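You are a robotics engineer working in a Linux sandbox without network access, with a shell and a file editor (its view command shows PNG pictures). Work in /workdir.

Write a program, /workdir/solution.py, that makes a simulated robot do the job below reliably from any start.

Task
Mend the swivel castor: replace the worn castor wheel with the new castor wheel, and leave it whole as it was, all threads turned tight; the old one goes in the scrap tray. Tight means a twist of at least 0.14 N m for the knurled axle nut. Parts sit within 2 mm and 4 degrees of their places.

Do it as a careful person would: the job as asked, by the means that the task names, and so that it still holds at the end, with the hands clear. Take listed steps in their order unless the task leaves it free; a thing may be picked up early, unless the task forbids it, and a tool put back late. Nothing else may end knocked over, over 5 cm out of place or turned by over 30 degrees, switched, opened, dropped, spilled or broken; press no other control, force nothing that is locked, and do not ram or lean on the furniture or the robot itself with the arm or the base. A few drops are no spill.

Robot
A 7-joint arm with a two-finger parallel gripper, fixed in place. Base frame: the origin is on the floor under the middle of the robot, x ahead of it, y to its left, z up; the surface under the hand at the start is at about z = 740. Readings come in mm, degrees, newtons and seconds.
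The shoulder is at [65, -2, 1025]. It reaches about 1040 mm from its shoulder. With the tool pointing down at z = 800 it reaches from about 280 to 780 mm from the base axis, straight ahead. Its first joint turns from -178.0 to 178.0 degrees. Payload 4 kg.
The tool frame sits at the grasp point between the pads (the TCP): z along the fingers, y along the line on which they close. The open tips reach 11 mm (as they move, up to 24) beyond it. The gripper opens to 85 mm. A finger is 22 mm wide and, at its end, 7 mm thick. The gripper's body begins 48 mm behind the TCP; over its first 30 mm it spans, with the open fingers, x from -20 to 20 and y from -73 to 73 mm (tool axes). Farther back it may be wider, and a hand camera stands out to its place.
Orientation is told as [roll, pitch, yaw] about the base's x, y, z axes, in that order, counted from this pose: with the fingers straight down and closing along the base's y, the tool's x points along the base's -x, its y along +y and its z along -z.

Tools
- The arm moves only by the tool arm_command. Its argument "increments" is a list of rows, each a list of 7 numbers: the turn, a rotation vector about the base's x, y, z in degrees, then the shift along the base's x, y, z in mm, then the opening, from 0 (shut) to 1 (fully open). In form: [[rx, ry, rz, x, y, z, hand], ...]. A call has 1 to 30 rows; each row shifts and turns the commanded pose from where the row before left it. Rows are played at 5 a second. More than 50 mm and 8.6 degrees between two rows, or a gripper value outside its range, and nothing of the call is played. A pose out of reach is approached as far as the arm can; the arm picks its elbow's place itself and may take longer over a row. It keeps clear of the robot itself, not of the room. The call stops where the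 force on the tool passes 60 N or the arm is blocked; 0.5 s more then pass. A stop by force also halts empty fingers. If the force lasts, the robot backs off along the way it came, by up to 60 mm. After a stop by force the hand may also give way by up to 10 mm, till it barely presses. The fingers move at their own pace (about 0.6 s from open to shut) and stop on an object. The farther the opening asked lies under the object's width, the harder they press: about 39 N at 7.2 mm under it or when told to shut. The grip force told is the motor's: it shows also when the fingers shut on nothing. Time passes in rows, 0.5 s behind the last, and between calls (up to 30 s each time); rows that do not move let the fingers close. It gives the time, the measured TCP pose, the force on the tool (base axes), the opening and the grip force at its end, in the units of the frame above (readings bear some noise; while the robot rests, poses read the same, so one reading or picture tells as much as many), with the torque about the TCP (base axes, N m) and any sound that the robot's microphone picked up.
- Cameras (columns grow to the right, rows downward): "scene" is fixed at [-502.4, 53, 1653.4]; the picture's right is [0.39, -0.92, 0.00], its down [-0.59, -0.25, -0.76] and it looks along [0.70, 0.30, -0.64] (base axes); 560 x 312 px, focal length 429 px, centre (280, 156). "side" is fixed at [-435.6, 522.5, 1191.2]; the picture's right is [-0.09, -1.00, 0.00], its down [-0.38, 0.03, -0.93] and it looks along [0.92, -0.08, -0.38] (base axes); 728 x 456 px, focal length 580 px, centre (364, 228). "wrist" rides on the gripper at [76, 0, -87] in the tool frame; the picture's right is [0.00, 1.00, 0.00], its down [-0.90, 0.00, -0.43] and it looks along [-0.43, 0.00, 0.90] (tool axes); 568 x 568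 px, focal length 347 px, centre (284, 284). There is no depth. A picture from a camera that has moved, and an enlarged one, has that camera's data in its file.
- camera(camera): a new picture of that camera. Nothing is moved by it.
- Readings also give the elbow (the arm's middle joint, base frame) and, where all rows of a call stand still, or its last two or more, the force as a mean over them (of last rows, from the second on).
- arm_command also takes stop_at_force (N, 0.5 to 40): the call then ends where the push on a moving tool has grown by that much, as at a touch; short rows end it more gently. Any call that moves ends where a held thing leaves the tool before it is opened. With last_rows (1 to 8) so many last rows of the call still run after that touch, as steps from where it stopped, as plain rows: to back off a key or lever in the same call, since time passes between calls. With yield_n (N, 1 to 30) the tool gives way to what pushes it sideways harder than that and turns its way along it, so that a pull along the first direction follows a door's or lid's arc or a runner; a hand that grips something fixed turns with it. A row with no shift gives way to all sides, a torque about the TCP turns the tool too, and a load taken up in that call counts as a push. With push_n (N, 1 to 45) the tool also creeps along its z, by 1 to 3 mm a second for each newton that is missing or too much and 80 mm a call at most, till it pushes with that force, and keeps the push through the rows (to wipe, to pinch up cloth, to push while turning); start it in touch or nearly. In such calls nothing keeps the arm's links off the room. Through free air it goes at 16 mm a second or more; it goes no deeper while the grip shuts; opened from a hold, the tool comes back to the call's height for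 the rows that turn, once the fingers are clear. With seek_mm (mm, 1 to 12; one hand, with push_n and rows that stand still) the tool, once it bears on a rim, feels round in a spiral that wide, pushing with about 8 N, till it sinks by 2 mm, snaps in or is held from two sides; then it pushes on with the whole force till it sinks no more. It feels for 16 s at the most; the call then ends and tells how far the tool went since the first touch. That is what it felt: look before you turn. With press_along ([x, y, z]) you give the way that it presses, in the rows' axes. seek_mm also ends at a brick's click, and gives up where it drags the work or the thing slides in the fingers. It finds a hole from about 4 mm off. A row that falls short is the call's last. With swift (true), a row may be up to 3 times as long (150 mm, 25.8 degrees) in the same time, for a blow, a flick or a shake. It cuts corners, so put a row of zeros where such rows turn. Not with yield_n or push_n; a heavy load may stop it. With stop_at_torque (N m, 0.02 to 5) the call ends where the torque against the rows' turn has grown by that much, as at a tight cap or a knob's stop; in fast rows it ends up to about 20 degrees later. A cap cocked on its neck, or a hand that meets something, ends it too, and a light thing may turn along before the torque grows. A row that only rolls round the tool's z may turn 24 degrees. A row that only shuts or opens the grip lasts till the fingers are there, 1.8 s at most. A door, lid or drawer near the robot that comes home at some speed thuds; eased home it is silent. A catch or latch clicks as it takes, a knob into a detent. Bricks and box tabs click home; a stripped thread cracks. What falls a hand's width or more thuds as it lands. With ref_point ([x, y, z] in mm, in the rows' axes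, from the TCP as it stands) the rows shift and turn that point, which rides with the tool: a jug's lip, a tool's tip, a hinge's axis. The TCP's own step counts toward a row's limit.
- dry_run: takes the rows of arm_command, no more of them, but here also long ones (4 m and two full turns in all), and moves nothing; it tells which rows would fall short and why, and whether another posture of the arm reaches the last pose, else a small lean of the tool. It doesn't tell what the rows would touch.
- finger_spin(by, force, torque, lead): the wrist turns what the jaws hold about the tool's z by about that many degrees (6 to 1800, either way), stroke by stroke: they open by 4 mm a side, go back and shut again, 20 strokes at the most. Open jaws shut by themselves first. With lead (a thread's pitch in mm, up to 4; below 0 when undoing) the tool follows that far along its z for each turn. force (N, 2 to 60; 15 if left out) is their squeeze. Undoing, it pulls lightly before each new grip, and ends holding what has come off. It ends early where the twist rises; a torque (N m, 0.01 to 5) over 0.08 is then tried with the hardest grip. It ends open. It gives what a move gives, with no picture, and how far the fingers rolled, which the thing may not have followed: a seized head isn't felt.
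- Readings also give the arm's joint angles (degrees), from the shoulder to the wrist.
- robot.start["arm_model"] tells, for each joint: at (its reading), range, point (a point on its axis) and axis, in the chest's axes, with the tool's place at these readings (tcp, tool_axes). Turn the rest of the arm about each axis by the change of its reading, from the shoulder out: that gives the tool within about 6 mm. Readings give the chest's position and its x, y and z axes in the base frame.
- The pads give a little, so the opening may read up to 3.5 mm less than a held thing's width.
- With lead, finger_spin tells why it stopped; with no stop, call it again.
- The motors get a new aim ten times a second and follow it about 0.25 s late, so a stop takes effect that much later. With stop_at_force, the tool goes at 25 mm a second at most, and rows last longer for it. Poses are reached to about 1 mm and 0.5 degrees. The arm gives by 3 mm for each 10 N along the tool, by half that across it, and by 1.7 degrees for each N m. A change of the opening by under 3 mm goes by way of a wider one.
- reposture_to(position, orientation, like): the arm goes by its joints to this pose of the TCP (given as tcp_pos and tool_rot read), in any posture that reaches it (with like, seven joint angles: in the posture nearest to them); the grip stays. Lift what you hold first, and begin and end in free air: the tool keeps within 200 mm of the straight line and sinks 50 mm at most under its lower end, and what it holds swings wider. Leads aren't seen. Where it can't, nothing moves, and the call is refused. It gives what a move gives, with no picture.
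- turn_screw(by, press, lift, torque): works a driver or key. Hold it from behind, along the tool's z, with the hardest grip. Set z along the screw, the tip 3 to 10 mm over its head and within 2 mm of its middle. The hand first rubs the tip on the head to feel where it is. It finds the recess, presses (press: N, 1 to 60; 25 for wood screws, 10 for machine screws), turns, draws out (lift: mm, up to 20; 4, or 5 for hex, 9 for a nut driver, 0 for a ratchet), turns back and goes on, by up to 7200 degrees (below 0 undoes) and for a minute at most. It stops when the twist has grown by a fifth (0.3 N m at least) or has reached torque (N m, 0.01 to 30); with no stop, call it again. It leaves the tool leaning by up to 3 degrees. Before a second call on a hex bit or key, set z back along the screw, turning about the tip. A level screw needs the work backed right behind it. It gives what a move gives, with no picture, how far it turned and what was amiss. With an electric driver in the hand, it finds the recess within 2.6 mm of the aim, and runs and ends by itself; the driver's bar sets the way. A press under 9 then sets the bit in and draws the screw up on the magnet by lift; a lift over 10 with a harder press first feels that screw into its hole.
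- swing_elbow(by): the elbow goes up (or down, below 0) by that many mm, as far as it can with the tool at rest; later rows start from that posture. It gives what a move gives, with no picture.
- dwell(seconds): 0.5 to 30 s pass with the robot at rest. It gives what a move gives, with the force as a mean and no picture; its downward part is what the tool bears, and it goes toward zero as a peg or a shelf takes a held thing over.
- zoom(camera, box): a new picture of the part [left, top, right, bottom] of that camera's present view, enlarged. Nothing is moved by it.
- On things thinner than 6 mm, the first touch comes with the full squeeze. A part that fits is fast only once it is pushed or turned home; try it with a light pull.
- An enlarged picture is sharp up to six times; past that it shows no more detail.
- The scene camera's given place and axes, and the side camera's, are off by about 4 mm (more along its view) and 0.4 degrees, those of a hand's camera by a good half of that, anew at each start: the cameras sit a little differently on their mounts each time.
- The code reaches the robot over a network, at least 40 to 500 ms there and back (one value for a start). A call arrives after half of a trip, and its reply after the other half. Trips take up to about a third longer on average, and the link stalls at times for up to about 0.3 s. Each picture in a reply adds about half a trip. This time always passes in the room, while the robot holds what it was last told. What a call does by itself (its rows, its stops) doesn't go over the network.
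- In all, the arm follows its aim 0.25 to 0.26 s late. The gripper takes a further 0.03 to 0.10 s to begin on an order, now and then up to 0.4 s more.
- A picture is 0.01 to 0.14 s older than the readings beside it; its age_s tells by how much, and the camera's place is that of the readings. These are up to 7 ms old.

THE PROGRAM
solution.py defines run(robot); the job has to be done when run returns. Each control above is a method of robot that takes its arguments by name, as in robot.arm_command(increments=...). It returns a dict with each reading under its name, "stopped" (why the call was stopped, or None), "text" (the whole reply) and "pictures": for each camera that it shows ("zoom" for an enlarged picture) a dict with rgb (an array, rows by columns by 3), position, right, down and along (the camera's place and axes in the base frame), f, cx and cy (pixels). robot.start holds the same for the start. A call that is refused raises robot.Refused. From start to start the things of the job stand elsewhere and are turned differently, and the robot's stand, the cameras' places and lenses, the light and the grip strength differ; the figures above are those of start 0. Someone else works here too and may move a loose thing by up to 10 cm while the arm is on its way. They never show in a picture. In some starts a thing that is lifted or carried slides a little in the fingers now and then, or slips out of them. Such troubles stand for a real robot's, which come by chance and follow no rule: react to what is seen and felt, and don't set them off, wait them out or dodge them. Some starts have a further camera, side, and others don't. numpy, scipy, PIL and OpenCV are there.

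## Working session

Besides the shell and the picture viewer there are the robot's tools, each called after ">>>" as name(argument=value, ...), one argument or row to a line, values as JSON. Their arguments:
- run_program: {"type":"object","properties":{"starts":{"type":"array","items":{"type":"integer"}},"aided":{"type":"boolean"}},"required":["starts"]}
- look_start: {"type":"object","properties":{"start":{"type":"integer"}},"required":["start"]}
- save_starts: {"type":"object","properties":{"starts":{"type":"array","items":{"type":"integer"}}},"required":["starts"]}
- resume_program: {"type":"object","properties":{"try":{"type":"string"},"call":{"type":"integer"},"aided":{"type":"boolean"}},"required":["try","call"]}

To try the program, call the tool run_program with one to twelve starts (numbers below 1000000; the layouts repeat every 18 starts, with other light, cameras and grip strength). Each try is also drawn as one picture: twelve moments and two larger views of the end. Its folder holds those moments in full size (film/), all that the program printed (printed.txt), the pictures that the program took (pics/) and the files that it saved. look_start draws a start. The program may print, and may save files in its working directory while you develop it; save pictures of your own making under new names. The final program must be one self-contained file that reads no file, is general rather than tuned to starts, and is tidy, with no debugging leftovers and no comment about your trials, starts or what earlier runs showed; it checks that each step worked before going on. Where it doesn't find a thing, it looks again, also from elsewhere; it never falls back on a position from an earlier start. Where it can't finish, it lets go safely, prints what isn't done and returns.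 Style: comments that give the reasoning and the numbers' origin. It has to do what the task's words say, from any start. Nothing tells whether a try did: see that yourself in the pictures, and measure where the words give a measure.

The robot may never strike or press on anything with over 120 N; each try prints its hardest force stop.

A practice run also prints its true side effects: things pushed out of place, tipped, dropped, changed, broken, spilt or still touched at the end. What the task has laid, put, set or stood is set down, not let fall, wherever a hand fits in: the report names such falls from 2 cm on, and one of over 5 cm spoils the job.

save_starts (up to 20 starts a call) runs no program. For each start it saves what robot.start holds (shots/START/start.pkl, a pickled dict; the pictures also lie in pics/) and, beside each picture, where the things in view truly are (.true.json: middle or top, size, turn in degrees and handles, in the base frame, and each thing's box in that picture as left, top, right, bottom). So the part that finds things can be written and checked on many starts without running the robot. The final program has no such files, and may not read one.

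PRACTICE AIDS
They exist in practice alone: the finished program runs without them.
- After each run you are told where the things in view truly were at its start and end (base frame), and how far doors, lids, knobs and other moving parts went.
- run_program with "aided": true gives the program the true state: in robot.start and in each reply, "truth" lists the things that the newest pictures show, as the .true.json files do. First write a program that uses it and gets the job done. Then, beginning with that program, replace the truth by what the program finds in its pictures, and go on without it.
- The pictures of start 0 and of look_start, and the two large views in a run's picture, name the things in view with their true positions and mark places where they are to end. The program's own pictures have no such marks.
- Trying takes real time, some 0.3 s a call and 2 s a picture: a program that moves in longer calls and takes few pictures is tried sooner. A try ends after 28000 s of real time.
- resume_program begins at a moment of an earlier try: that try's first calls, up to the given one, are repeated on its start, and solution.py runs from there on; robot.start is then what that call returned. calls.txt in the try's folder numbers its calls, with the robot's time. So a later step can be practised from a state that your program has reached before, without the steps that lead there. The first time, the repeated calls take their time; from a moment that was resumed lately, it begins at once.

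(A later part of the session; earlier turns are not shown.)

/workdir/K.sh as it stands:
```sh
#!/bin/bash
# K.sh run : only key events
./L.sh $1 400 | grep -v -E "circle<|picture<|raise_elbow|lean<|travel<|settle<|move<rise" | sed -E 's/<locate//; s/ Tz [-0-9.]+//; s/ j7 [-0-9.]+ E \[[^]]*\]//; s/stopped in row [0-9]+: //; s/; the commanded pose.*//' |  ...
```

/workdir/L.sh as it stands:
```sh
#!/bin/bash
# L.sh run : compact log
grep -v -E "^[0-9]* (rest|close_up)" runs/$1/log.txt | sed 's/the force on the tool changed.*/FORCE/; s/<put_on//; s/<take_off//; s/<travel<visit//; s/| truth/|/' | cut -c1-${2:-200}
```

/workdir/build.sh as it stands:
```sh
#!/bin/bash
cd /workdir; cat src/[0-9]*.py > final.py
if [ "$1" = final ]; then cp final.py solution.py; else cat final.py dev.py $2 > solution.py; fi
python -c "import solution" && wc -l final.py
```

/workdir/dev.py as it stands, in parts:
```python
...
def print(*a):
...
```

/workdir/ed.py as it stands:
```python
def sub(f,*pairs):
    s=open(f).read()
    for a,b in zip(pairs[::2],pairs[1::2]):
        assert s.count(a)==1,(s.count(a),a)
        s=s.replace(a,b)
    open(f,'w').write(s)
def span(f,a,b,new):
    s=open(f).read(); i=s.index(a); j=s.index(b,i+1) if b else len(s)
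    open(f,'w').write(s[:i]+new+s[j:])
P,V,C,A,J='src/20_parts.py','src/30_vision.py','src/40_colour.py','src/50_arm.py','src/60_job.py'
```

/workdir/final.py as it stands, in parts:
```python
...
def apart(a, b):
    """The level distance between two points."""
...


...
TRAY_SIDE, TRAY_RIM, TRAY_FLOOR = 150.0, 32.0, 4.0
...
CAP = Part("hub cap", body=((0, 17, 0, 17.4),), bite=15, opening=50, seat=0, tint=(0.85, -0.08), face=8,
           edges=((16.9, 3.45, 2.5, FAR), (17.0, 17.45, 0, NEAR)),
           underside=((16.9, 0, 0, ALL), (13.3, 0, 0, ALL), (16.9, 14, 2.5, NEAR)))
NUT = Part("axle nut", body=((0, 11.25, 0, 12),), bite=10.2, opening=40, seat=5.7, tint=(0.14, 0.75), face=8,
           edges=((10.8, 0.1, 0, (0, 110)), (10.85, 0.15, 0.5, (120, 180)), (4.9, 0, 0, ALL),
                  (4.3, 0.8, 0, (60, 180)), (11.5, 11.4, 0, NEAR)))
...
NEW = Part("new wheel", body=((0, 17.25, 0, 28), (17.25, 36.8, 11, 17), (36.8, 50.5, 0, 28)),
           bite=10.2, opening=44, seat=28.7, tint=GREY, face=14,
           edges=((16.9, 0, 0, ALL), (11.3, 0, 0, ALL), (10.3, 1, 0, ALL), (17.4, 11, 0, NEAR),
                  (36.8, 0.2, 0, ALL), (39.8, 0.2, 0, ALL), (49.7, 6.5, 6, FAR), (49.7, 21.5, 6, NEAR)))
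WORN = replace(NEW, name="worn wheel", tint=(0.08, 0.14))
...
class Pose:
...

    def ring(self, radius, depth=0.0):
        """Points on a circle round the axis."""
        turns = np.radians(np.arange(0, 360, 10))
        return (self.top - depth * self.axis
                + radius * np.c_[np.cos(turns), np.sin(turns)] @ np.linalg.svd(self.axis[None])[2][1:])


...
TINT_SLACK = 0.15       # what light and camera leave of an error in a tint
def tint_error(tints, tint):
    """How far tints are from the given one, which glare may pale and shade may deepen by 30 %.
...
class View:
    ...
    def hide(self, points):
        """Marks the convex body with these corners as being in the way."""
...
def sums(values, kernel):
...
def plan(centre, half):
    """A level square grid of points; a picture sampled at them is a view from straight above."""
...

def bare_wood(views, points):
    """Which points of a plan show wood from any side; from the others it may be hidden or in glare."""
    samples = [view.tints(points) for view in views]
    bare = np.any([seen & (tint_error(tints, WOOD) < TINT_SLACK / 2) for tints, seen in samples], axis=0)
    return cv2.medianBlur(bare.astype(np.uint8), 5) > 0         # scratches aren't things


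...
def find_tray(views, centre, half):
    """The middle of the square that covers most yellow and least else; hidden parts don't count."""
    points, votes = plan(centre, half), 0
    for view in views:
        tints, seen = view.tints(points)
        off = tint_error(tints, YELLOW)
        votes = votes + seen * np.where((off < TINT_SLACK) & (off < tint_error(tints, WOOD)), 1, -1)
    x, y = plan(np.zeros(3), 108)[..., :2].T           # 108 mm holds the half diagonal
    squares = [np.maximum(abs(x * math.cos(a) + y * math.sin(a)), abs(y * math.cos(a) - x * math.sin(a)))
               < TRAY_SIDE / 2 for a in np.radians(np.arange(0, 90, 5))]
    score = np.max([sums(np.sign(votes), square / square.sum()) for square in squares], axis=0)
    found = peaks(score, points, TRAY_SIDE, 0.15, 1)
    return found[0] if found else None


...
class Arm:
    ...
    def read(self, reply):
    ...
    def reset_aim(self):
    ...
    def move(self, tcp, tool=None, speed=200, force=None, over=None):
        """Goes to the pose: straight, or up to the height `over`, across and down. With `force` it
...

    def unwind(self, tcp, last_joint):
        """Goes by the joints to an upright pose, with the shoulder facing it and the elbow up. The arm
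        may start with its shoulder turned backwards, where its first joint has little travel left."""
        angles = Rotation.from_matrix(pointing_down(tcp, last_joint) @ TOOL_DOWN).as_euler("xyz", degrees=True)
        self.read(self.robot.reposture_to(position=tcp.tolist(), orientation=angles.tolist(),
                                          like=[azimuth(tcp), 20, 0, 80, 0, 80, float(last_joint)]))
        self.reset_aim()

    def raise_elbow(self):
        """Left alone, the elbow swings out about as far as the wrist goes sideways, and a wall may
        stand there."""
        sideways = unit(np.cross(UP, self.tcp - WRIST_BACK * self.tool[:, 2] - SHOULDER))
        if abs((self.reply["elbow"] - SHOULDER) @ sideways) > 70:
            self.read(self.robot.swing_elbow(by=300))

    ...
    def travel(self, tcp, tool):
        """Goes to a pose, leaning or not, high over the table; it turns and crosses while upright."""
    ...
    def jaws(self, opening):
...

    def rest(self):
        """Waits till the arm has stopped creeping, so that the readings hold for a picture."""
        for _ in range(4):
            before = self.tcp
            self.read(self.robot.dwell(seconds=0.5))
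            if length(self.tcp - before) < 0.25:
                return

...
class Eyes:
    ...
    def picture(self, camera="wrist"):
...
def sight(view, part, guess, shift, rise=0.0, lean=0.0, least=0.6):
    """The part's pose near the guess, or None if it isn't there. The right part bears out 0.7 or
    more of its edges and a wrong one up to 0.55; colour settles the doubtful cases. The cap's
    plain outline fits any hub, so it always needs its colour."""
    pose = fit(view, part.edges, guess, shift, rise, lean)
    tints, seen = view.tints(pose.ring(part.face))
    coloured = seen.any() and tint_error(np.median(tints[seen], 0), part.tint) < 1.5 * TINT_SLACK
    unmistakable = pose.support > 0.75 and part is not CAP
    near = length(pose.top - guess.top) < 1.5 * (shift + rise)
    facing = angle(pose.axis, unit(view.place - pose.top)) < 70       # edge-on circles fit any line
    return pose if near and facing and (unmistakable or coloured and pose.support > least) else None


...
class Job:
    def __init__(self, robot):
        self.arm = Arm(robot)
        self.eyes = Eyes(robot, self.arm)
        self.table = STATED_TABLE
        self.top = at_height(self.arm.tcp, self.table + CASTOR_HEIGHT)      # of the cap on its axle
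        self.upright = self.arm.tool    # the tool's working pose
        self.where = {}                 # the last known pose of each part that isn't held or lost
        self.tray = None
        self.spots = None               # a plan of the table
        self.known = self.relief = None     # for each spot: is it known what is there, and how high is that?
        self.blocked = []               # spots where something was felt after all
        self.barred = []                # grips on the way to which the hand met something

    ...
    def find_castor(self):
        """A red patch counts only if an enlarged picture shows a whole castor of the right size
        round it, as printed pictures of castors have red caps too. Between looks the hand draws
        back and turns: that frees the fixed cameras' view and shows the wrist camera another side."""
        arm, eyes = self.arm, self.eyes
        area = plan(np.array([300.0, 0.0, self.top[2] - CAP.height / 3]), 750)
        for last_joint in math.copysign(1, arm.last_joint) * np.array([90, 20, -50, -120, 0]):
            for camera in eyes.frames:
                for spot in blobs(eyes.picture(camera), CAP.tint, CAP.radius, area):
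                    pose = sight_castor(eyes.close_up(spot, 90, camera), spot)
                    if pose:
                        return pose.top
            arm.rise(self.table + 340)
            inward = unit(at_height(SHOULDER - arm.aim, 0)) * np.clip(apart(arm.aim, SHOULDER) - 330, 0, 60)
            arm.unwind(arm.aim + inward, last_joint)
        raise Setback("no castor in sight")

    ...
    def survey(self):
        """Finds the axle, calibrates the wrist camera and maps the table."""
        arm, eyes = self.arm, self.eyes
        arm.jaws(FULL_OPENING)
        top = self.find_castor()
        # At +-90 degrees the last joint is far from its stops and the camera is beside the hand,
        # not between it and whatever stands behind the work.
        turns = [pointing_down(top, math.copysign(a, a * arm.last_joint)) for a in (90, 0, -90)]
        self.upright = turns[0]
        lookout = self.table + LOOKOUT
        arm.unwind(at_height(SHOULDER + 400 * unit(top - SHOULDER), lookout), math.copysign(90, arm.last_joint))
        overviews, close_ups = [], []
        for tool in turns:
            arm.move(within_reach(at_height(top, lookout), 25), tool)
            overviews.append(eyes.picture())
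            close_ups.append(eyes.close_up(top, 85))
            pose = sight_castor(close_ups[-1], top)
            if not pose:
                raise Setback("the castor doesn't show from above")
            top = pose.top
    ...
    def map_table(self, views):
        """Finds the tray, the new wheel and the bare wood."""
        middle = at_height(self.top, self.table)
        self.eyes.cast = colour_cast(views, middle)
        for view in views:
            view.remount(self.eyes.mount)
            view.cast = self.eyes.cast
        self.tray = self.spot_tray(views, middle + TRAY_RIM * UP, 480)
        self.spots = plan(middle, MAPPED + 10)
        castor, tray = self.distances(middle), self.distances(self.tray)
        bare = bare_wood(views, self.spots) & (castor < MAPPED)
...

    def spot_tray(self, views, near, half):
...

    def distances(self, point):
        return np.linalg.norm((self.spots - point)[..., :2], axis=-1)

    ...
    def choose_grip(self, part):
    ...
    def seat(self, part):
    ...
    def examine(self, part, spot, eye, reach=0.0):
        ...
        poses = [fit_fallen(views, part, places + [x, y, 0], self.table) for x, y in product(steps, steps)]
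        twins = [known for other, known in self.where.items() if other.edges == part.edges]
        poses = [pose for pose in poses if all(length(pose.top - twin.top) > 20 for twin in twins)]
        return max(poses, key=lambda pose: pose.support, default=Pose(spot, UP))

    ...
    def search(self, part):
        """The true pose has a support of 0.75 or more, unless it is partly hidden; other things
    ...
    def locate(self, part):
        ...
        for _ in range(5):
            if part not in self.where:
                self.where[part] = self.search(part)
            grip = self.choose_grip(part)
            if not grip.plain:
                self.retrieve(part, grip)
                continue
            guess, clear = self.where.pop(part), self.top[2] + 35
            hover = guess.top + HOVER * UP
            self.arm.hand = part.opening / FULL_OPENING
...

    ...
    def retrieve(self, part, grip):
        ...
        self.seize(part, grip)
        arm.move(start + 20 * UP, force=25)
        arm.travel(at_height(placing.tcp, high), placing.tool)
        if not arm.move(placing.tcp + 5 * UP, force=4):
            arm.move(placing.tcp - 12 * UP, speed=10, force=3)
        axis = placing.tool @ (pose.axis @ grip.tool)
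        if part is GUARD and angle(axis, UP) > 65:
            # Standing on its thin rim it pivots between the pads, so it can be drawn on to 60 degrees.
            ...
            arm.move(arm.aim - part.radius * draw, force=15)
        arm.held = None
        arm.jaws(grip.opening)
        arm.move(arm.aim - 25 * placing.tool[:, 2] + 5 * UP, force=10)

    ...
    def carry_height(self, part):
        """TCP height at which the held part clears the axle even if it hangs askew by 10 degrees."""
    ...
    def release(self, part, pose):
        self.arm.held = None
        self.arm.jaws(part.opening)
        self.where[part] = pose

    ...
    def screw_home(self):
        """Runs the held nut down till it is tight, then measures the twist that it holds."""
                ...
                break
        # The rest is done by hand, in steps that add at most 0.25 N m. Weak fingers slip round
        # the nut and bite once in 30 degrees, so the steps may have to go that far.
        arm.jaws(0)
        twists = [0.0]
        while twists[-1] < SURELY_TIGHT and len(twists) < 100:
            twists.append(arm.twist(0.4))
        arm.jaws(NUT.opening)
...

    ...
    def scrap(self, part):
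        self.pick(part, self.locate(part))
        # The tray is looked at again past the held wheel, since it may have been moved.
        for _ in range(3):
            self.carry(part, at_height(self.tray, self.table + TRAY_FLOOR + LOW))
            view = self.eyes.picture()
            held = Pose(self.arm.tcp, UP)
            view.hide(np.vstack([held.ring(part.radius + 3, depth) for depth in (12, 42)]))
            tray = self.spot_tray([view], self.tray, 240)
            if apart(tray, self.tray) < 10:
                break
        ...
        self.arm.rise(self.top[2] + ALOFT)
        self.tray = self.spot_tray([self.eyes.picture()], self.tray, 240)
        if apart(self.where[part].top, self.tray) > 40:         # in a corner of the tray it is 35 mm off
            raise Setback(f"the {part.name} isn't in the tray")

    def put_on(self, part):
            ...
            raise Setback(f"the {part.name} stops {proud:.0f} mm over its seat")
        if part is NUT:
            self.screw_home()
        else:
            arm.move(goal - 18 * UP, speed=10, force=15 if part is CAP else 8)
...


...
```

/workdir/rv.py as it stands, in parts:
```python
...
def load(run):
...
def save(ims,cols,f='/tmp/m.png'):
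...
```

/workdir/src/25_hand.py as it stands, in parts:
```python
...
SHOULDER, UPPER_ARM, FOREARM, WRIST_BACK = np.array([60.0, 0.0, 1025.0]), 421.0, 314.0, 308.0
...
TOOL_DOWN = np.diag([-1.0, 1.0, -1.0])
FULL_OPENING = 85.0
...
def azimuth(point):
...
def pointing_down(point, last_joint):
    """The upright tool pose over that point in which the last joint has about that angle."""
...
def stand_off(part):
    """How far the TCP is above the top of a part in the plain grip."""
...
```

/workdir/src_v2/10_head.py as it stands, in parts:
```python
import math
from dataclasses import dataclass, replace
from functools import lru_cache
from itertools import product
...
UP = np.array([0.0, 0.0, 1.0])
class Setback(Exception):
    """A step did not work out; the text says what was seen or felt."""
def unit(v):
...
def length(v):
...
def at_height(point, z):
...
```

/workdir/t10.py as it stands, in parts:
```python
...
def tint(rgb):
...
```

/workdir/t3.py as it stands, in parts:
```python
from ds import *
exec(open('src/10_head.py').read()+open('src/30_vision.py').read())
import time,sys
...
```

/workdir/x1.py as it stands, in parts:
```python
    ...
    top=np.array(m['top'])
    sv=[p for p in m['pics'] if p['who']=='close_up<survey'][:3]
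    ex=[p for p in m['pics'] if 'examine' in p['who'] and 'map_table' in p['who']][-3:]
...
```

```bash
cd /workdir && cp -r src src_v3 && cat > /tmp/p.py <<'E'
from ed import *
H='src/25_hand.py'
sub('src/10_head.py','import math\n','import math\nfrom contextlib import suppress\n')
sub(P,'''    def ring(self, radius, depth=0.0):''','''    def overturned(self, part):
        return Pose(self.top - part.height * self.axis, -self.axis, self.support)

    def ring(self, radius, depth=0.0):''')
sub(C,'''def bare_wood(views, points):''','''def coloured(view, part, pose):
    """Whether the part's tint shows where its face would be."""
    tints, seen = view.tints(pose.ring(part.face))
    return seen.any() and tint_error(np.median(tints[seen], 0), part.tint) < 1.5 * TINT_SLACK


def brownness(views, wheel):
    """Log red/blue along the middle of a wheel's tyre."""
    samples = [view.tints(wheel.ring(44, 3)) for view in views]
    return np.median([tint.sum() for tints, seen in samples for tint in tints[seen]] or 0)


def bare_wood(views, points):''')
sub(J,'''    tints, seen = view.tints(pose.ring(part.face))
    coloured = seen.any() and tint_error(np.median(tints[seen], 0), part.tint) < 1.5 * TINT_SLACK
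    unmistakable = pose.support > 0.75 and part is not CAP
''','''    genuine = pose.support > 0.75 and part is not CAP or pose.support > least and coloured(view, part, pose)
''',
'''near and facing and (unmistakable or coloured and pose.support > least) else''','''genuine and near and facing else''',
'''        self.tray = None
''','''        self.facing = {}                # the axis that a part is expected to have, if it isn't up
        self.worn_brownness = None
        self.tray = None
''',
'''            arm.unwind(arm.aim + inward, last_joint)
''','''            with suppress(Setback):         # wherever the hand ends, it is out of its old place
                arm.move(arm.aim + inward, pointing_down(arm.aim, last_joint))
''',
'''        arm.unwind(at_height(SHOULDER + 400 * unit(top - SHOULDER), lookout), math.copysign(90, arm.last_joint))
''','''        arm.unwind(at_height(SHOULDER + 400 * unit(top - SHOULDER), lookout), 90 * side)
''',
'''        turns = [pointing_down(top, math.copysign(a, a * arm.last_joint)) for a in (90, 0, -90)]
''','''        side = math.copysign(1, arm.last_joint)
        turns = [pointing_down(top, side * last_joint) for last_joint in (90, 0, -90)]
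''',
'''        self.tray = self.spot_tray(views, middle + TRAY_RIM * UP, 480)
''','''        self.worn_brownness = brownness(views, self.seat(WORN))
        self.tray = self.spot_tray(views, middle + TRAY_RIM * UP, 480)
''',
'''    def distances(self, point):''','''    def tray_round(self, wheel):
        """Looks for the tray again, past a wheel that is in it or over it."""
        view = self.eyes.picture()
        view.hide(np.vstack([wheel.ring(WORN.radius + 3, depth) for depth in (0, WORN.height)]))
        return self.spot_tray([view], self.tray, 240)

    def distances(self, point):''',
'''        twins = [known for other, known in self.where.items() if other.edges == part.edges]
        poses = [pose for pose in poses if all(length(pose.top - twin.top) > 20 for twin in twins)]
''','''        # Outlines don't tell the cap from a hub, nor the wheels apart; the worn tyre is 0.18 browner.
        if part is CAP:
            poses = [pose for pose in poses if any(coloured(view, part, pose) for view in views)]
        if part in (WORN, NEW):
            poses = [pose for pose in poses if (brownness(views, pose) > self.worn_brownness - 0.09) == (part is WORN)]
''',
'''                self.where[part] = self.search(part)
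            grip = self.choose_grip(part)
''','''                self.where[part] = self.search(part)
            # Where both faces look alike, only what was done to a part tells which is its top.
            if not part.underside and self.where[part].axis @ self.facing.get(part, UP) < 0:
                self.where[part] = self.where[part].overturned(part)
            self.facing[part] = self.where[part].axis
            grip = self.choose_grip(part)
''',
'''        axis = placing.tool @ (pose.axis @ grip.tool)
''','''        axis = self.facing[part] = placing.tool @ (pose.axis @ grip.tool)
''',
'''        arm.move(start + 20 * UP, force=25)
        arm.travel(''','''        if arm.move(start + 20 * UP, force=25):
            arm.move(grip.tcp, force=25)
            arm.release(grip.opening)
            raise Setback(f"what was taken for the {part.name} doesn't come free")
        arm.travel(''',
'''        arm.held = None
        arm.jaws(grip.opening)
        arm.move(arm.aim - 25''','''        arm.release(grip.opening)
        arm.move(arm.aim - 25''',
'''        self.arm.held = None
        self.arm.jaws(part.opening)
''','''        self.arm.release(part.opening)
''',
'''            self.arm.held = None
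            self.arm.jaws(min(self.arm.opening + 15, FULL_OPENING))
''','''            self.arm.release(min(self.arm.opening + 15, FULL_OPENING))
''',
'''        # The rest is done by hand, in steps that add at most 0.25 N m. Weak fingers slip round
        # the nut and bite once in 30 degrees, so the steps may have to go that far.
        arm.jaws(0)
''','''        # The rest is done by hand, in steps that add at most 0.25 N m. Weak fingers slip round
        # the nut and bite once in 30 degrees, so the last joint needs that much travel.
        arm.jaws(NUT.opening)
        arm.move(arm.aim, self.upright)
        arm.jaws(0)
''',
'''        # The tray is looked at again past the held wheel, since it may have been moved.
        for _ in range(3):
''','''        for _ in range(3):          # someone may have moved the tray
''',
'''            view = self.eyes.picture()
            held = Pose(self.arm.tcp, UP)
            view.hide(np.vstack([held.ring(part.radius + 3, depth) for depth in (12, 42)]))
            tray = self.spot_tray([view], self.tray, 240)
''','''            tray = self.tray_round(Pose(self.arm.tcp - stand_off(part) * UP, UP))
''',
'''        self.tray = self.spot_tray([self.eyes.picture()], self.tray, 240)
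''','''        self.tray = self.tray_round(self.where[part])
''',
'''        if part is NUT:
            self.screw_home()
        else:''','''        if part is NUT and proud < 4:
            self.facing[NUT] = -UP
            arm.move(at_height(arm.aim, self.carry_height(part)), force=25)
            raise Setback("the nut slides past the thread without taking; it will be turned over")
        if part is NUT:
            self.screw_home()
        else:''')
span(A,'    def unwind(','    def raise_elbow','''    def unwind(self, tcp, last_joint):
        """Goes to an upright pose and ends with the shoulder facing it and the elbow up. The arm may
        start with its shoulder turned backwards, where its first joint has little travel left.
        A change of posture swings wide, so the hand first leaves its corner on a straight line."""
        tool = pointing_down(tcp, last_joint)
        with suppress(Setback):
            self.move(tcp, tool)
        angles = Rotation.from_matrix(tool @ TOOL_DOWN).as_euler("xyz", degrees=True)
        self.read(self.robot.reposture_to(position=tcp.tolist(), orientation=angles.tolist(),
                                          like=[azimuth(tcp), 20, 0, 80, 0, 80, float(last_joint)]))
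        self.reset_aim()

''')
E
PYTHONPATH=. python /tmp/p.py && ./build.sh && sed -i "s/p\['who'\]=='close_up<survey'/p['who']=='picture<survey'/" x1.py && python x1.py | cut -c1-90 | head -10; grep -h "move<put_on" runs/028*/log.txt | head -3 | cut -c1-250; grep -h -B1 -m1 "spin<screw_home" runs/028*/log.txt | grep -v spin | cut -c1-120
```

```text
1497 final.py
029_start100 [0.15 0.15 0.15] [-0.03 -0.03 -0.03] diff 0.18 0.79
029_start101 [0.23 0.23 0.23] [0.04 0.04 0.04] diff 0.20 0.79
029_start102 [0.24 0.24 0.24] [0.04 0.04 0.04] diff 0.21 0.77
029_start103 [0.15 0.16 0.16] [-0.01 -0.01 -0.01] diff 0.16 0.79
029_start104 [0.17 0.17 0.17] [-0.01 -0.01 -0.01] diff 0.18 0.81
029_start105 [0.23 0.23 0.23] [0.05 0.05 0.05] diff 0.18 0.81
029_start106 [0.21 0.21 0.22] [0.03 0.03 0.03] diff 0.18 0.80
029_start107 [0.14 0.14 0.14] [-0.04 -0.04 -0.04] diff 0.18 0.79
029_start108 [0.18 0.19 0.18] [-0.02 -0.01 -0.01] diff 0.20 0.76
029_start109 [0.14 0.14 0.14] [-0.05 -0.05 -0.05] diff 0.19 0.79grep: runs/028*/log.txt: No such file or directory
grep: runs/028*/log.txt: No such file or directory
```

```bash
cd /workdir && cat > /tmp/p.py <<'E'
from ed import *
sub(A,'''    def rest(self):''','''    def release(self, opening):
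        self.held = None
        self.jaws(opening)

    def rest(self):''')
E
PYTHONPATH=. python /tmp/p.py && ./build.sh
```

```text
1501 final.py
```

>>> run_program(
  starts=[100,102,103,106,201,210,300,311,315,205,208,211],
)

```text
start 100: the program ran to its end; ended at 843 s after 338 calls; force stops 0; side effects: none; picture: runs/031_start100/film.png
truly, at the start (base frame, mm): new castor wheel middle [226.0, 527.0, 754.0], turned 110.0 degrees; thread guard middle [410.0, 481.0, 803.0], turned -45.0 degrees; hub cap middle [410.0, 481.0, 817.0], turned -45.0 degrees; worn castor wheel middle [410.0, 481.0, 783.0], turned -45.0 degrees; castor scrap top [615.0, 363.0, 744.0], turned -54.0 degrees
truly, at the end (base frame, mm): new castor wheel middle [410.0, 481.0, 783.0], turned 110.0 degrees; thread guard middle [410.0, 482.0, 803.0], turned -50.0 degrees; hub cap middle [410.0, 481.0, 817.0], turned -46.0 degrees; worn castor wheel middle [610.0, 367.0, 758.0], turned -48.0 degrees; castor scrap top [615.0, 363.0, 744.0], turned -54.0 degrees; scrap tray middle [615.0, 363.0, 756.0], turned -54.0 degrees; castor leaflet middle [684.0, 633.0, 873.0], turned -51.0 degrees; purple gift box middle [159.0, 732.0, 757.0], turned -45.0 degrees
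The nut holds 0.24 N m.
DONE
calls 338 clock 843.0 grip 24.7

start 102: the program ran to its end; ended at 876 s after 343 calls; force stops 0; side effects: none; picture: runs/031_start102/film.png
truly, at the start (base frame, mm): new castor wheel middle [642.0, 100.0, 754.0], turned 166.0 degrees; thread guard middle [680.0, -50.0, 803.0], turned -90.0 degrees; hub cap middle [680.0, -50.0, 817.0], turned -90.0 degrees; worn castor wheel middle [680.0, -50.0, 783.0], turned -90.0 degrees; castor scrap top [648.0, -251.0, 744.0], turned -101.0 degrees; scrap tray middle [648.0, -251.0, 756.0], turned -101.0 degrees
truly, at the end (base frame, mm): new castor wheel middle [680.0, -50.0, 783.0], turned 166.0 degrees; thread guard middle [681.0, -50.0, 803.0], turned -90.0 degrees; hub cap middle [680.0, -50.0, 817.0], turned -89.0 degrees; worn castor wheel middle [650.0, -246.0, 758.0], turned -90.0 degrees; castor scrap top [649.0, -251.0, 744.0], turned -101.0 degrees; scrap tray middle [649.0, -251.0, 756.0], turned -101.0 degrees; castor leaflet middle [984.0, -32.0, 873.0], turned -89.0 degrees; purple gift box middle [680.0, 305.0, 757.0], turned -90.0 degrees
The nut holds 0.25 N m.
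DONE
calls 343 clock 876.2 grip 33.4

start 103: the program ran to its end; ended at 858 s after 353 calls; force stops 0; side effects: none; picture: runs/031_start103/film.png
truly, at the start (base frame, mm): new castor wheel middle [612.0, 202.0, 754.0], turned -72.0 degrees; thread guard middle [630.0, 50.0, 803.0], turned -90.0 degrees; hub cap middle [630.0, 50.0, 817.0], turned -90.0 degrees; worn castor wheel middle [630.0, 50.0, 783.0], turned -90.0 degrees; castor scrap top [728.0, -164.0, 744.0], turned -73.0 degrees; scrap tray middle [728.0, -164.0, 756.0], turned -73.0 degrees
truly, at the end (base frame, mm): new castor wheel middle [629.0, 50.0, 783.0], turned -72.0 degrees; thread guard middle [630.0, 49.0, 803.0], turned -90.0 degrees; hub cap middle [630.0, 50.0, 817.0], turned -60.0 degrees; worn castor wheel middle [726.0, -157.0, 758.0], turned -90.0 degrees; castor scrap top [728.0, -164.0, 744.0], turned -73.0 degrees; scrap tray middle [728.0, -164.0, 756.0], turned -73.0 degrees; castor leaflet middle [943.0, 80.0, 873.0], turned -92.0 degrees; purple gift box middle [630.0, 405.0, 757.0], turned -90.0 degrees
The nut holds 0.23 N m.
DONE
calls 353 clock 857.8 grip 30.4

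start 106: the program ran to its end; ended at 1092 s after 448 calls; force stops 0; side effects: none; picture: runs/031_start106/film.png
truly, at the start (base frame, mm): new castor wheel middle [551.0, 188.0, 754.0], turned 110.0 degrees; thread guard middle [580.0, 50.0, 803.0], turned -90.0 degrees; hub cap middle [580.0, 50.0, 817.0], turned -90.0 degrees; worn castor wheel middle [580.0, 50.0, 783.0], turned -90.0 degrees; castor scrap top [609.0, -152.0, 744.0], turned -111.0 degrees
truly, at the end (base frame, mm): new castor wheel middle [580.0, 50.0, 783.0], turned 111.0 degrees; thread guard middle [580.0, 50.0, 803.0], turned -91.0 degrees; hub cap middle [580.0, 50.0, 817.0], turned -74.0 degrees; worn castor wheel middle [610.0, -148.0, 758.0], turned -90.0 degrees; castor scrap top [609.0, -152.0, 744.0], turned -111.0 degrees; scrap tray middle [609.0, -152.0, 756.0], turned -111.0 degrees; castor leaflet middle [859.0, 156.0, 873.0], turned -84.0 degrees; purple gift box middle [580.0, 405.0, 757.0], turned -90.0 degrees
the new wheel doesn't sit right in the fingers.
The nut holds 0.20 N m.
DONE
calls 448 clock 1091.4 grip 22.5

start 201: the program ran to its end; ended at 900 s after 343 calls; force stops 0; side effects: none; picture: runs/031_start201/film.png
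truly, at the start (base frame, mm): new castor wheel middle [665.0, 132.0, 754.0], turned 95.0 degrees; thread guard middle [730.0, 0.0, 803.0], turned -90.0 degrees; hub cap middle [730.0, 0.0, 817.0], turned -90.0 degrees; worn castor wheel middle [730.0, 0.0, 783.0], turned -90.0 degrees; castor scrap top [749.0, -172.0, 744.0], turned -97.0 degrees
truly, at the end (base frame, mm): new castor wheel middle [730.0, 0.0, 783.0], turned 95.0 degrees; thread guard middle [730.0, -1.0, 803.0], turned -90.0 degrees; hub cap middle [730.0, 0.0, 817.0], turned -90.0 degrees; worn castor wheel middle [750.0, -168.0, 758.0], turned -90.0 degrees; castor scrap top [749.0, -172.0, 744.0], turned -97.0 degrees; scrap tray middle [749.0, -172.0, 756.0], turned -97.0 degrees; castor leaflet middle [1032.0, 18.0, 873.0], turned -86.0 degrees; purple gift box middle [730.0, 355.0, 757.0], turned -90.0 degrees
The nut holds 0.21 N m.
DONE
calls 343 clock 899.9 grip 37.4

start 210: the program ran to its end; ended at 782 s after 444 calls; force stops 0; side effects: none; picture: runs/031_start210/film.png
truly, at the start (base frame, mm): new castor wheel middle [642.0, 100.0, 754.0], turned 166.0 degrees; thread guard middle [680.0, -50.0, 803.0], turned -90.0 degrees; hub cap middle [680.0, -50.0, 817.0], turned -90.0 degrees; worn castor wheel middle [680.0, -50.0, 783.0], turned -90.0 degrees; castor scrap top [649.0, -251.0, 744.0], turned -100.0 degrees; scrap tray middle [649.0, -251.0, 756.0], turned -100.0 degrees
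truly, at the end (base frame, mm): new castor wheel middle [579.0, 155.0, 754.0], turned 171.0 degrees; wheel bearing middle [551.0, -62.0, 747.0], turned -90.0 degrees; thread guard middle [585.0, 16.0, 745.0], turned -90.0 degrees; knurled axle nut middle [587.0, -113.0, 746.0], turned 98.0 degrees; hub cap middle [731.0, 52.0, 749.0], turned -90.0 degrees; worn castor wheel middle [650.0, -246.0, 758.0], turned -91.0 degrees; castor scrap top [650.0, -251.0, 744.0], turned -100.0 degrees; scrap tray middle [650.0, -251.0, 756.0], turned -100.0 degrees; castor leaflet middle [984.0, -31.0, 873.0], turned -89.0 degrees
no scrap tray in sight.
Not done: put the worn wheel in the scrap tra
calls 444 clock 781.5 grip 34.4

start 300: the program ran to its end; ended at 874 s after 365 calls; force stops 0; side effects: none; picture: runs/031_start300/film.png
truly, at the start (base frame, mm): new castor wheel middle [642.0, 100.0, 754.0], turned 166.0 degrees; thread guard middle [680.0, -50.0, 803.0], turned -90.0 degrees; hub cap middle [680.0, -50.0, 817.0], turned -90.0 degrees; worn castor wheel middle [680.0, -50.0, 783.0], turned -90.0 degrees; castor scrap top [649.0, -251.0, 744.0], turned -100.0 degrees; scrap tray middle [649.0, -251.0, 756.0], turned -100.0 degrees
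truly, at the end (base frame, mm): new castor wheel middle [680.0, -49.0, 783.0], turned 166.0 degrees; thread guard middle [680.0, -49.0, 803.0], turned -91.0 degrees; hub cap middle [680.0, -50.0, 817.0], turned -90.0 degrees; worn castor wheel middle [651.0, -248.0, 758.0], turned -89.0 degrees; castor scrap top [649.0, -251.0, 744.0], turned -100.0 degrees; scrap tray middle [649.0, -251.0, 756.0], turned -100.0 degrees; castor leaflet middle [984.0, -31.0, 873.0], turned -89.0 degrees; purple gift box middle [680.0, 305.0, 757.0], turned -90.0 degrees
The nut holds 0.20 N m.
DONE
calls 365 clock 874.4 grip 40.4

start 311: the program ran to its end; ended at 863 s after 349 calls; force stops 0; side effects: none; picture: runs/031_start311/film.png
truly, at the start (base frame, mm): new castor wheel middle [501.0, 125.0, 754.0], turned -60.0 degrees; thread guard middle [580.0, 0.0, 803.0], turned -90.0 degrees; hub cap middle [580.0, 0.0, 817.0], turned -90.0 degrees; worn castor wheel middle [580.0, 0.0, 783.0], turned -90.0 degrees; castor scrap top [678.0, -230.0, 744.0], turned -104.0 degrees
truly, at the end (base frame, mm): new castor wheel middle [580.0, 0.0, 783.0], turned -60.0 degrees; thread guard middle [581.0, -1.0, 803.0], turned -90.0 degrees; hub cap middle [580.0, 0.0, 817.0], turned -91.0 degrees; worn castor wheel middle [677.0, -225.0, 758.0], turned -90.0 degrees; castor scrap top [678.0, -230.0, 744.0], turned -104.0 degrees; castor leaflet middle [844.0, 126.0, 873.0], turned -93.0 degrees; scrap tray middle [678.0, -230.0, 756.0], turned -104.0 degrees; purple gift box middle [580.0, 355.0, 757.0], turned -90.0 degrees
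The nut holds 0.22 N m.
DONE
calls 349 clock 862.5 grip 41.5

start 315: the program ran to its end; ended at 853 s after 365 calls; force stops 0; side effects: none; picture: runs/031_start315/film.png
truly, at the start (base frame, mm): new castor wheel middle [568.0, 202.0, 754.0], turned -103.0 degrees; thread guard middle [580.0, 50.0, 803.0], turned -90.0 degrees; hub cap middle [580.0, 50.0, 817.0], turned -90.0 degrees; worn castor wheel middle [580.0, 50.0, 783.0], turned -90.0 degrees; castor scrap top [638.0, -133.0, 744.0], turned -96.0 degrees; scrap tray middle [638.0, -133.0, 756.0], turned -96.0 degrees
truly, at the end (base frame, mm): new castor wheel middle [579.0, 50.0, 783.0], turned -104.0 degrees; thread guard middle [580.0, 50.0, 803.0], turned -90.0 degrees; hub cap middle [580.0, 50.0, 817.0], turned -60.0 degrees; worn castor wheel middle [638.0, -128.0, 758.0], turned -90.0 degrees; castor scrap top [638.0, -133.0, 744.0], turned -96.0 degrees; scrap tray middle [638.0, -133.0, 756.0], turned -96.0 degrees; castor leaflet middle [882.0, 62.0, 873.0], turned -94.0 degrees; purple gift box middle [580.0, 405.0, 757.0], turned -90.0 degrees
The nut holds 0.21 N m.
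DONE
calls 365 clock 853.2 grip 23.5

start 205: the program ran to its end; ended at 838 s after 338 calls; force stops 0; side effects: none; picture: runs/031_start205/film.png
truly, at the start (base frame, mm): new castor wheel middle [438.0, -3.0, 754.0], turned 66.0 degrees; thread guard middle [580.0, 0.0, 803.0], turned -90.0 degrees; hub cap middle [580.0, 0.0, 817.0], turned -90.0 degrees; worn castor wheel middle [580.0, 0.0, 783.0], turned -90.0 degrees; castor scrap top [645.0, -256.0, 744.0], turned -91.0 degrees; purple gift box middle [580.0, 355.0, 757.0], turned -90.0 degrees
truly, at the end (base frame, mm): new castor wheel middle [581.0, 0.0, 783.0], turned 66.0 degrees; thread guard middle [581.0, 0.0, 803.0], turned -90.0 degrees; hub cap middle [580.0, 0.0, 817.0], turned -90.0 degrees; worn castor wheel middle [644.0, -248.0, 758.0], turned -89.0 degrees; castor scrap top [645.0, -256.0, 744.0], turned -91.0 degrees; castor leaflet middle [875.0, -51.0, 873.0], turned -87.0 degrees; scrap tray middle [645.0, -256.0, 756.0], turned -91.0 degrees; purple gift box middle [580.0, 355.0, 757.0], turned -90.0 degrees
The nut holds 0.20 N m.
DONE
calls 338 clock 838.3 grip 26.2

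start 208: the program ran to its end; ended at 995 s after 371 calls; force stops 0; side effects: none; picture: runs/031_start208/film.png
truly, at the start (base frame, mm): new castor wheel middle [226.0, 527.0, 754.0], turned 110.0 degrees; thread guard middle [410.0, 481.0, 803.0], turned -45.0 degrees; hub cap middle [410.0, 481.0, 817.0], turned -45.0 degrees; worn castor wheel middle [410.0, 481.0, 783.0], turned -45.0 degrees; castor scrap top [615.0, 363.0, 744.0], turned -54.0 degrees
truly, at the end (base frame, mm): new castor wheel middle [410.0, 480.0, 783.0], turned 110.0 degrees; thread guard middle [411.0, 481.0, 803.0], turned -45.0 degrees; hub cap middle [410.0, 481.0, 817.0], turned -46.0 degrees; worn castor wheel middle [611.0, 366.0, 758.0], turned -45.0 degrees; castor scrap top [615.0, 363.0, 744.0], turned -54.0 degrees; scrap tray middle [615.0, 363.0, 756.0], turned -54.0 degrees; castor leaflet middle [684.0, 633.0, 873.0], turned -51.0 degrees; purple gift box middle [159.0, 732.0, 757.0], turned -45.0 degrees
The nut holds 0.26 N m.
DONE
calls 371 clock 995.3 grip 29.5

start 211: the program ran to its end; ended at 875 s after 351 calls; force stops 0; side effects: none; picture: runs/031_start211/film.png
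truly, at the start (base frame, mm): new castor wheel middle [612.0, 202.0, 754.0], turned -72.0 degrees; thread guard middle [630.0, 50.0, 803.0], turned -90.0 degrees; hub cap middle [630.0, 50.0, 817.0], turned -90.0 degrees; worn castor wheel middle [630.0, 50.0, 783.0], turned -90.0 degrees; castor scrap top [728.0, -164.0, 744.0], turned -73.0 degrees
truly, at the end (base frame, mm): new castor wheel middle [630.0, 50.0, 783.0], turned -72.0 degrees; thread guard middle [630.0, 50.0, 803.0], turned -90.0 degrees; hub cap middle [630.0, 50.0, 817.0], turned -60.0 degrees; worn castor wheel middle [726.0, -160.0, 758.0], turned -90.0 degrees; castor scrap top [728.0, -164.0, 744.0], turned -73.0 degrees; scrap tray middle [728.0, -164.0, 756.0], turned -73.0 degrees; castor leaflet middle [943.0, 80.0, 873.0], turned -92.0 degrees; purple gift box middle [630.0, 405.0, 757.0], turned -90.0 degrees
The nut holds 0.24 N m.
DONE
calls 351 clock 875.0 grip 29.8
```

```bash
cd /workdir && ./K.sh 031_start210 150 | grep -n -E "tray|PRINT" | head -14; cat > x1.py <<'E'
from rv import *
ims=[]
for run in ('031_start210','031_start102','031_start205'):
    m=load(run)
    ps=[p for p in m['pics'] if 'tray_round' in p['who']][:3]
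    for p in ps:
        v=view(m,p)
        if p['cam']!='wrist': continue
        c=np.array(p['tcp']); c[2]=772
        pts=S.plan(c,140); t,s=v.tints(pts); off=S.tint_error(t,S.YELLOW)
        vote=s*np.where((off<S.TINT_SLACK)&(off<S.tint_error(t,S.WOOD)),1,-1)
        print(run,p['tcp'],(vote>0).sum()*4/150**2, np.median(t[s&(t[...,1]>0.7)],0))
        ims+= [cv2.resize(v.rgb//(2-v.clear[...,None]),(300,300)),cv2.resize(np.dstack([(vote*100+128).astype(np.uint8)]*3),(300,300))]
save(ims[:12],4)
E
python x1.py
```

```text
55:      tray [ 650.05 -245.78  771.71] None
143:      tray [ 648.05 -251.78  771.71] None
152:      tray None None
153:      tray None None
154:PRINT Trying to put the worn wheel in the scrap tray: no scrap tray in sight.
166:      tray [ 648.05 -251.78  771.71] None
175:      tray None None
176:      tray None None
177:PRINT Trying to put the worn wheel in the scrap tray: no scrap tray in sight.
189:      tray [ 648.05 -251.78  771.71] None
198:      tray None None
199:      tray None None
200:PRINT Trying to put the worn wheel in the scrap tray: no scrap tray in sight.
212:      tray [ 648.05 -251.78  771.71] None
031_start210 [649.8, -245.6, 821.7] 0.3096888888888889 [0.34 1.03]
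031_start210 [648.3, -245.9, 910.3] 0.3774222222222222 [0.33 1.03]
031_start102 [650.1, -245.9, 822.8] 0.3272888888888889 [0.35 1.05]
031_start102 [650.0, -246.2, 910.4] 0.4113777777777778 [0.36 1.03]
031_start205 [645.0, -248.6, 822.5] 0.3022222222222222 [0.32 0.95]
031_start205 [644.4, -247.4, 911.7] 0.5877333333333333 [0.32 0.91]
```

View /tmp/m.png

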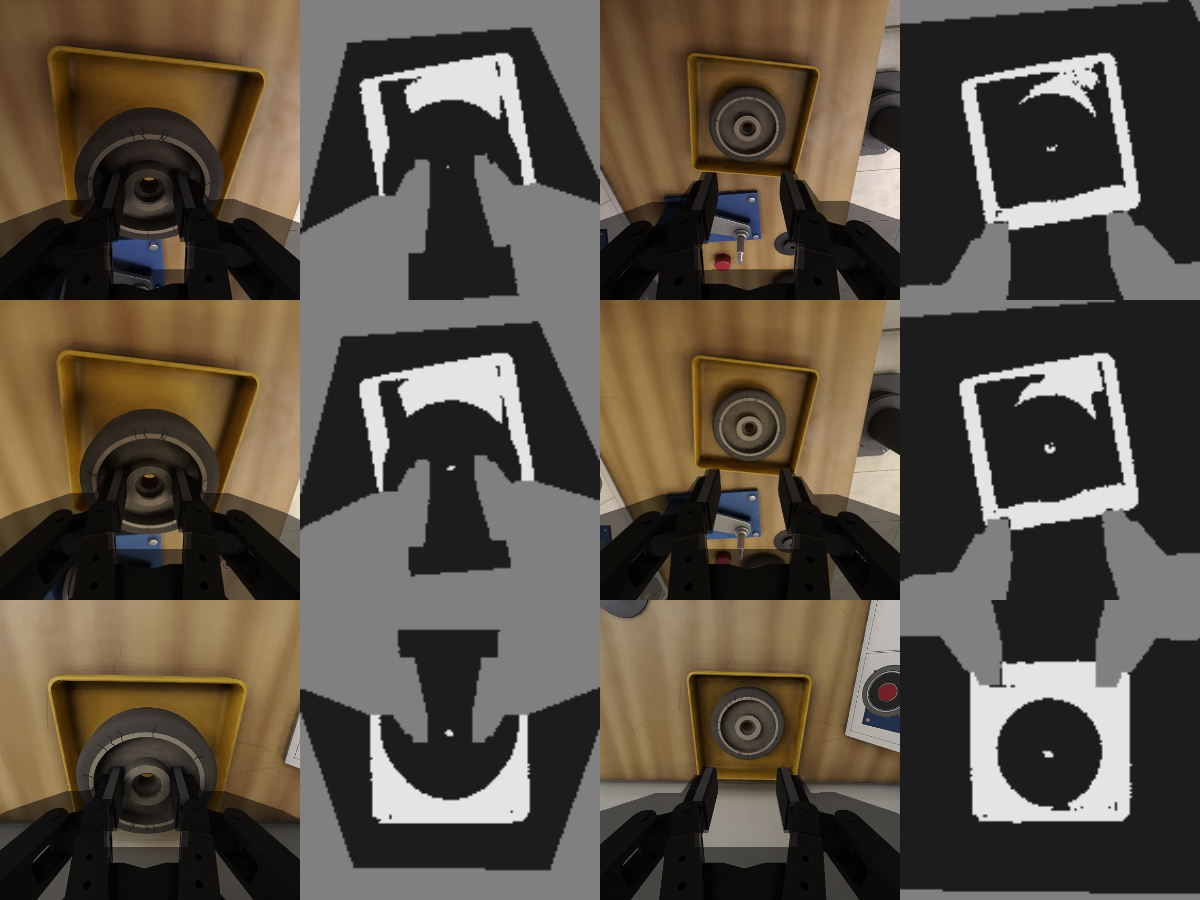

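```bash
cd /workdir && ls runs/031_start210 | tr '\n' ' '; ls -d runs/*/meta2.json | wc -l; cat > x1.py <<'E'
from rv import *
import math,sys
T={}
for s in range(18):
    for f in glob.glob(f'shots/{s}/pics/*.true.json'):
        d=json.load(open(f)); d=d if isinstance(d,list) else d.get('things',d)
        for t in d:
            if t['name']=='castor scrap': T[s]=np.array(t['top'])
def ft(views,centre,half,pen):
    points,votes=S.plan(centre,half),0
    for view in views:
        tints,seen=view.tints(points); off=S.tint_error(tints,S.YELLOW)
        votes=votes+seen*np.where((off<S.TINT_SLACK)&(off<S.tint_error(tints,S.WOOD)),1,-1)
    x,y=S.plan(np.zeros(3),108)[...,:2].T
    sq=[np.maximum(abs(x*math.cos(a)+y*math.sin(a)),abs(y*math.cos(a)-x*math.sin(a)))<75 for a in np.radians(np.arange(0,90,5))]
    out=[]
    for p in pen:
        sc=np.max([S.sums(np.clip(votes,-p,1),q/q.sum()) for q in sq],axis=0)
        k=np.unravel_index(sc.argmax(),sc.shape)
        out.append((points[k],sc.max(),sc[np.linalg.norm(points-points[k],axis=-1)>215].max()))
    return out
R=[]
for run in sorted(r.split('/')[1] for r in glob.glob('runs/*/meta2.json')):
    try: m=load(run)
    except Exception as e: continue
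    t=T[int(run.split('start')[1])%18]; top=np.array(m['top'])
    sv=[view(m,p) for p in m['pics'] if p['who']=='picture<survey'][-3:]
    if len(sv)<3: continue
    R.append((run,'survey',ft(sv,S.at_height(top,772),480,(1,.15))))
    for p in [p for p in m['pics'] if p['cam']=='wrist' and p['who'] in('picture<scrap','picture<tray_round<scrap')][:2]:
        v=view(m,p); c=np.array(p['tcp']); w=S.Pose(c-[0,0,12.5] if c[2]<860 else S.at_height(c,772),S.UP)
        v.hide(np.vstack([w.ring(53.5,d) for d in(0,28)]))
        R.append((run,'held' if c[2]<860 else 'after',ft([v],S.at_height(c,772),240,(1,.15))))
    for r in R:
        if r[0]==run and len(r[2][0])==3: r[2][:]=[(S.apart(a,t),b,c,0) for a,b,c in r[2]]
for kind in('survey','held','after'):
    for i in (0,1):
        a=np.array([r[2][i][:3] for r in R if r[1]==kind]); n=[r[0] for r in R if r[1]==kind]
        print(kind,i,len(a),'err',np.percentile(a[:,0],[50,90,100]),n[a[:,0].argmax()],'score',np.sort(a[:,1])[:4],'second',a[:,2].max().round(2))
E
python x1.py
```

```text
calls.txt film film.png log.txt map.png meta2.json pics printed.txt solution.py 82Traceback (most recent call last):
  File "/workdir/x1.py", line 27, in <module>
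    sv=[view(m,p) for p in m['pics'] if p['who']=='picture<survey'][-3:]
        ~~~~^^^^^
  File "/workdir/rv.py", line 17, in view
    v=S.WristView(pic,np.array(p['tcp']),tool,p['w'],np.array(m['mount'])); v.cast=np.array(m['cast']); return v
  File "/workdir/final.py", line 425, in __init__
    self.remount(mount)
    ~~~~~~~~~~~~^^^^^^^
  File "/workdir/final.py", line 433, in remount
    self.f = self.stated_f * (1 + mount[6] / 100)
                                  ~~~~~^^^
IndexError: index 6 is out of bounds for axis 0 with size 6
```

```bash
cd /workdir && sed -i "s/    t=T\[int(run/    if len(m['mount'])<7: continue\n    t=T[int(run/" x1.py && python x1.py
```

```text
survey 0 74 err [ 5.29  7.51 38.85] 014_start10 score [0.89 0.91 0.92 0.96] second 0.62
survey 1 74 err [ 5.24  7.6  38.85] 014_start10 score [0.89 0.91 0.93 0.97] second 0.74
held 0 47 err [ 1.12  1.82 16.7 ] 030_start100 score [0.18 0.19 0.19 0.19] second 0.0
held 1 47 err [ 1.97  4.06 17.75] 030_start100 score [0.21 0.22 0.23 0.23] second 0.0
after 0 30 err [  1.48   2.96 291.71] 014_start1 score [0.   0.   0.   0.01] second 0.0
after 1 30 err [1.75 2.88 5.71] 030_start105 score [0.16 0.21 0.21 0.21] second 0.0
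```

```bash
cd /workdir && cat >> x1.py <<'E'
b=sorted([(r[2][1][2],r[2][1][1],r[0]) for r in R if r[1]=='survey'])[::-1]
print([(round(float(a),2),round(float(c),2),n) for a,c,n in b[:10]])
ims=[]
for _,_,run in b[:2]:
    m=load(run); ims+=[cv2.resize(view(m,p).rgb,(380,380)) for p in m['pics'] if p['who']=='picture<survey'][-3:]
save(ims,3)
E
python x1.py | tail -1
```

```text
[(0.74, 1.0, '014_start10'), (0.03, 1.0, '017_start2'), (0.03, 0.99, '031_start300'), (0.03, 0.99, '014_start12'), (0.03, 0.99, '030_start102'), (0.03, 0.99, '031_start102'), (0.03, 0.99, '020_start102'), (0.02, 0.99, '029_start102'), (0.02, 0.99, '020_start110'), (0.02, 0.99, '020_start101')]
```

View /tmp/m.png

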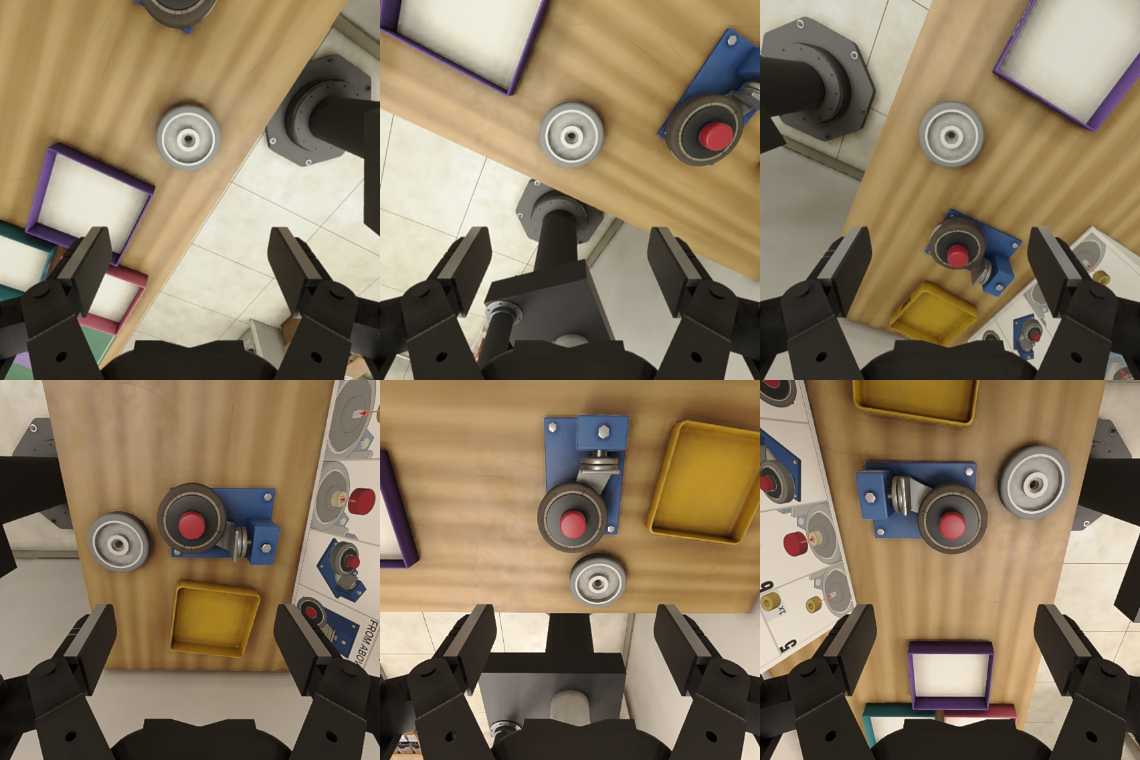

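```bash
cd /workdir && cat > /tmp/p.py <<'E'
from ed import *
sub(C,'''    """The middle of the square that covers most yellow and least else; hidden parts don't count."""''',
'''    """The middle of the square that covers most yellow. Other colours count only a little against
    it, since glare can bleach the tray's whole floor; its walls alone fill over a tenth."""''',
'np.sign(votes)','np.clip(votes, -0.15, 1)','TRAY_SIDE, 0.15, 1)','TRAY_SIDE, 0.1, 1)')
E
PYTHONPATH=. python /tmp/p.py && ./build.sh dev drop.py
```

```text
1502 final.py
```

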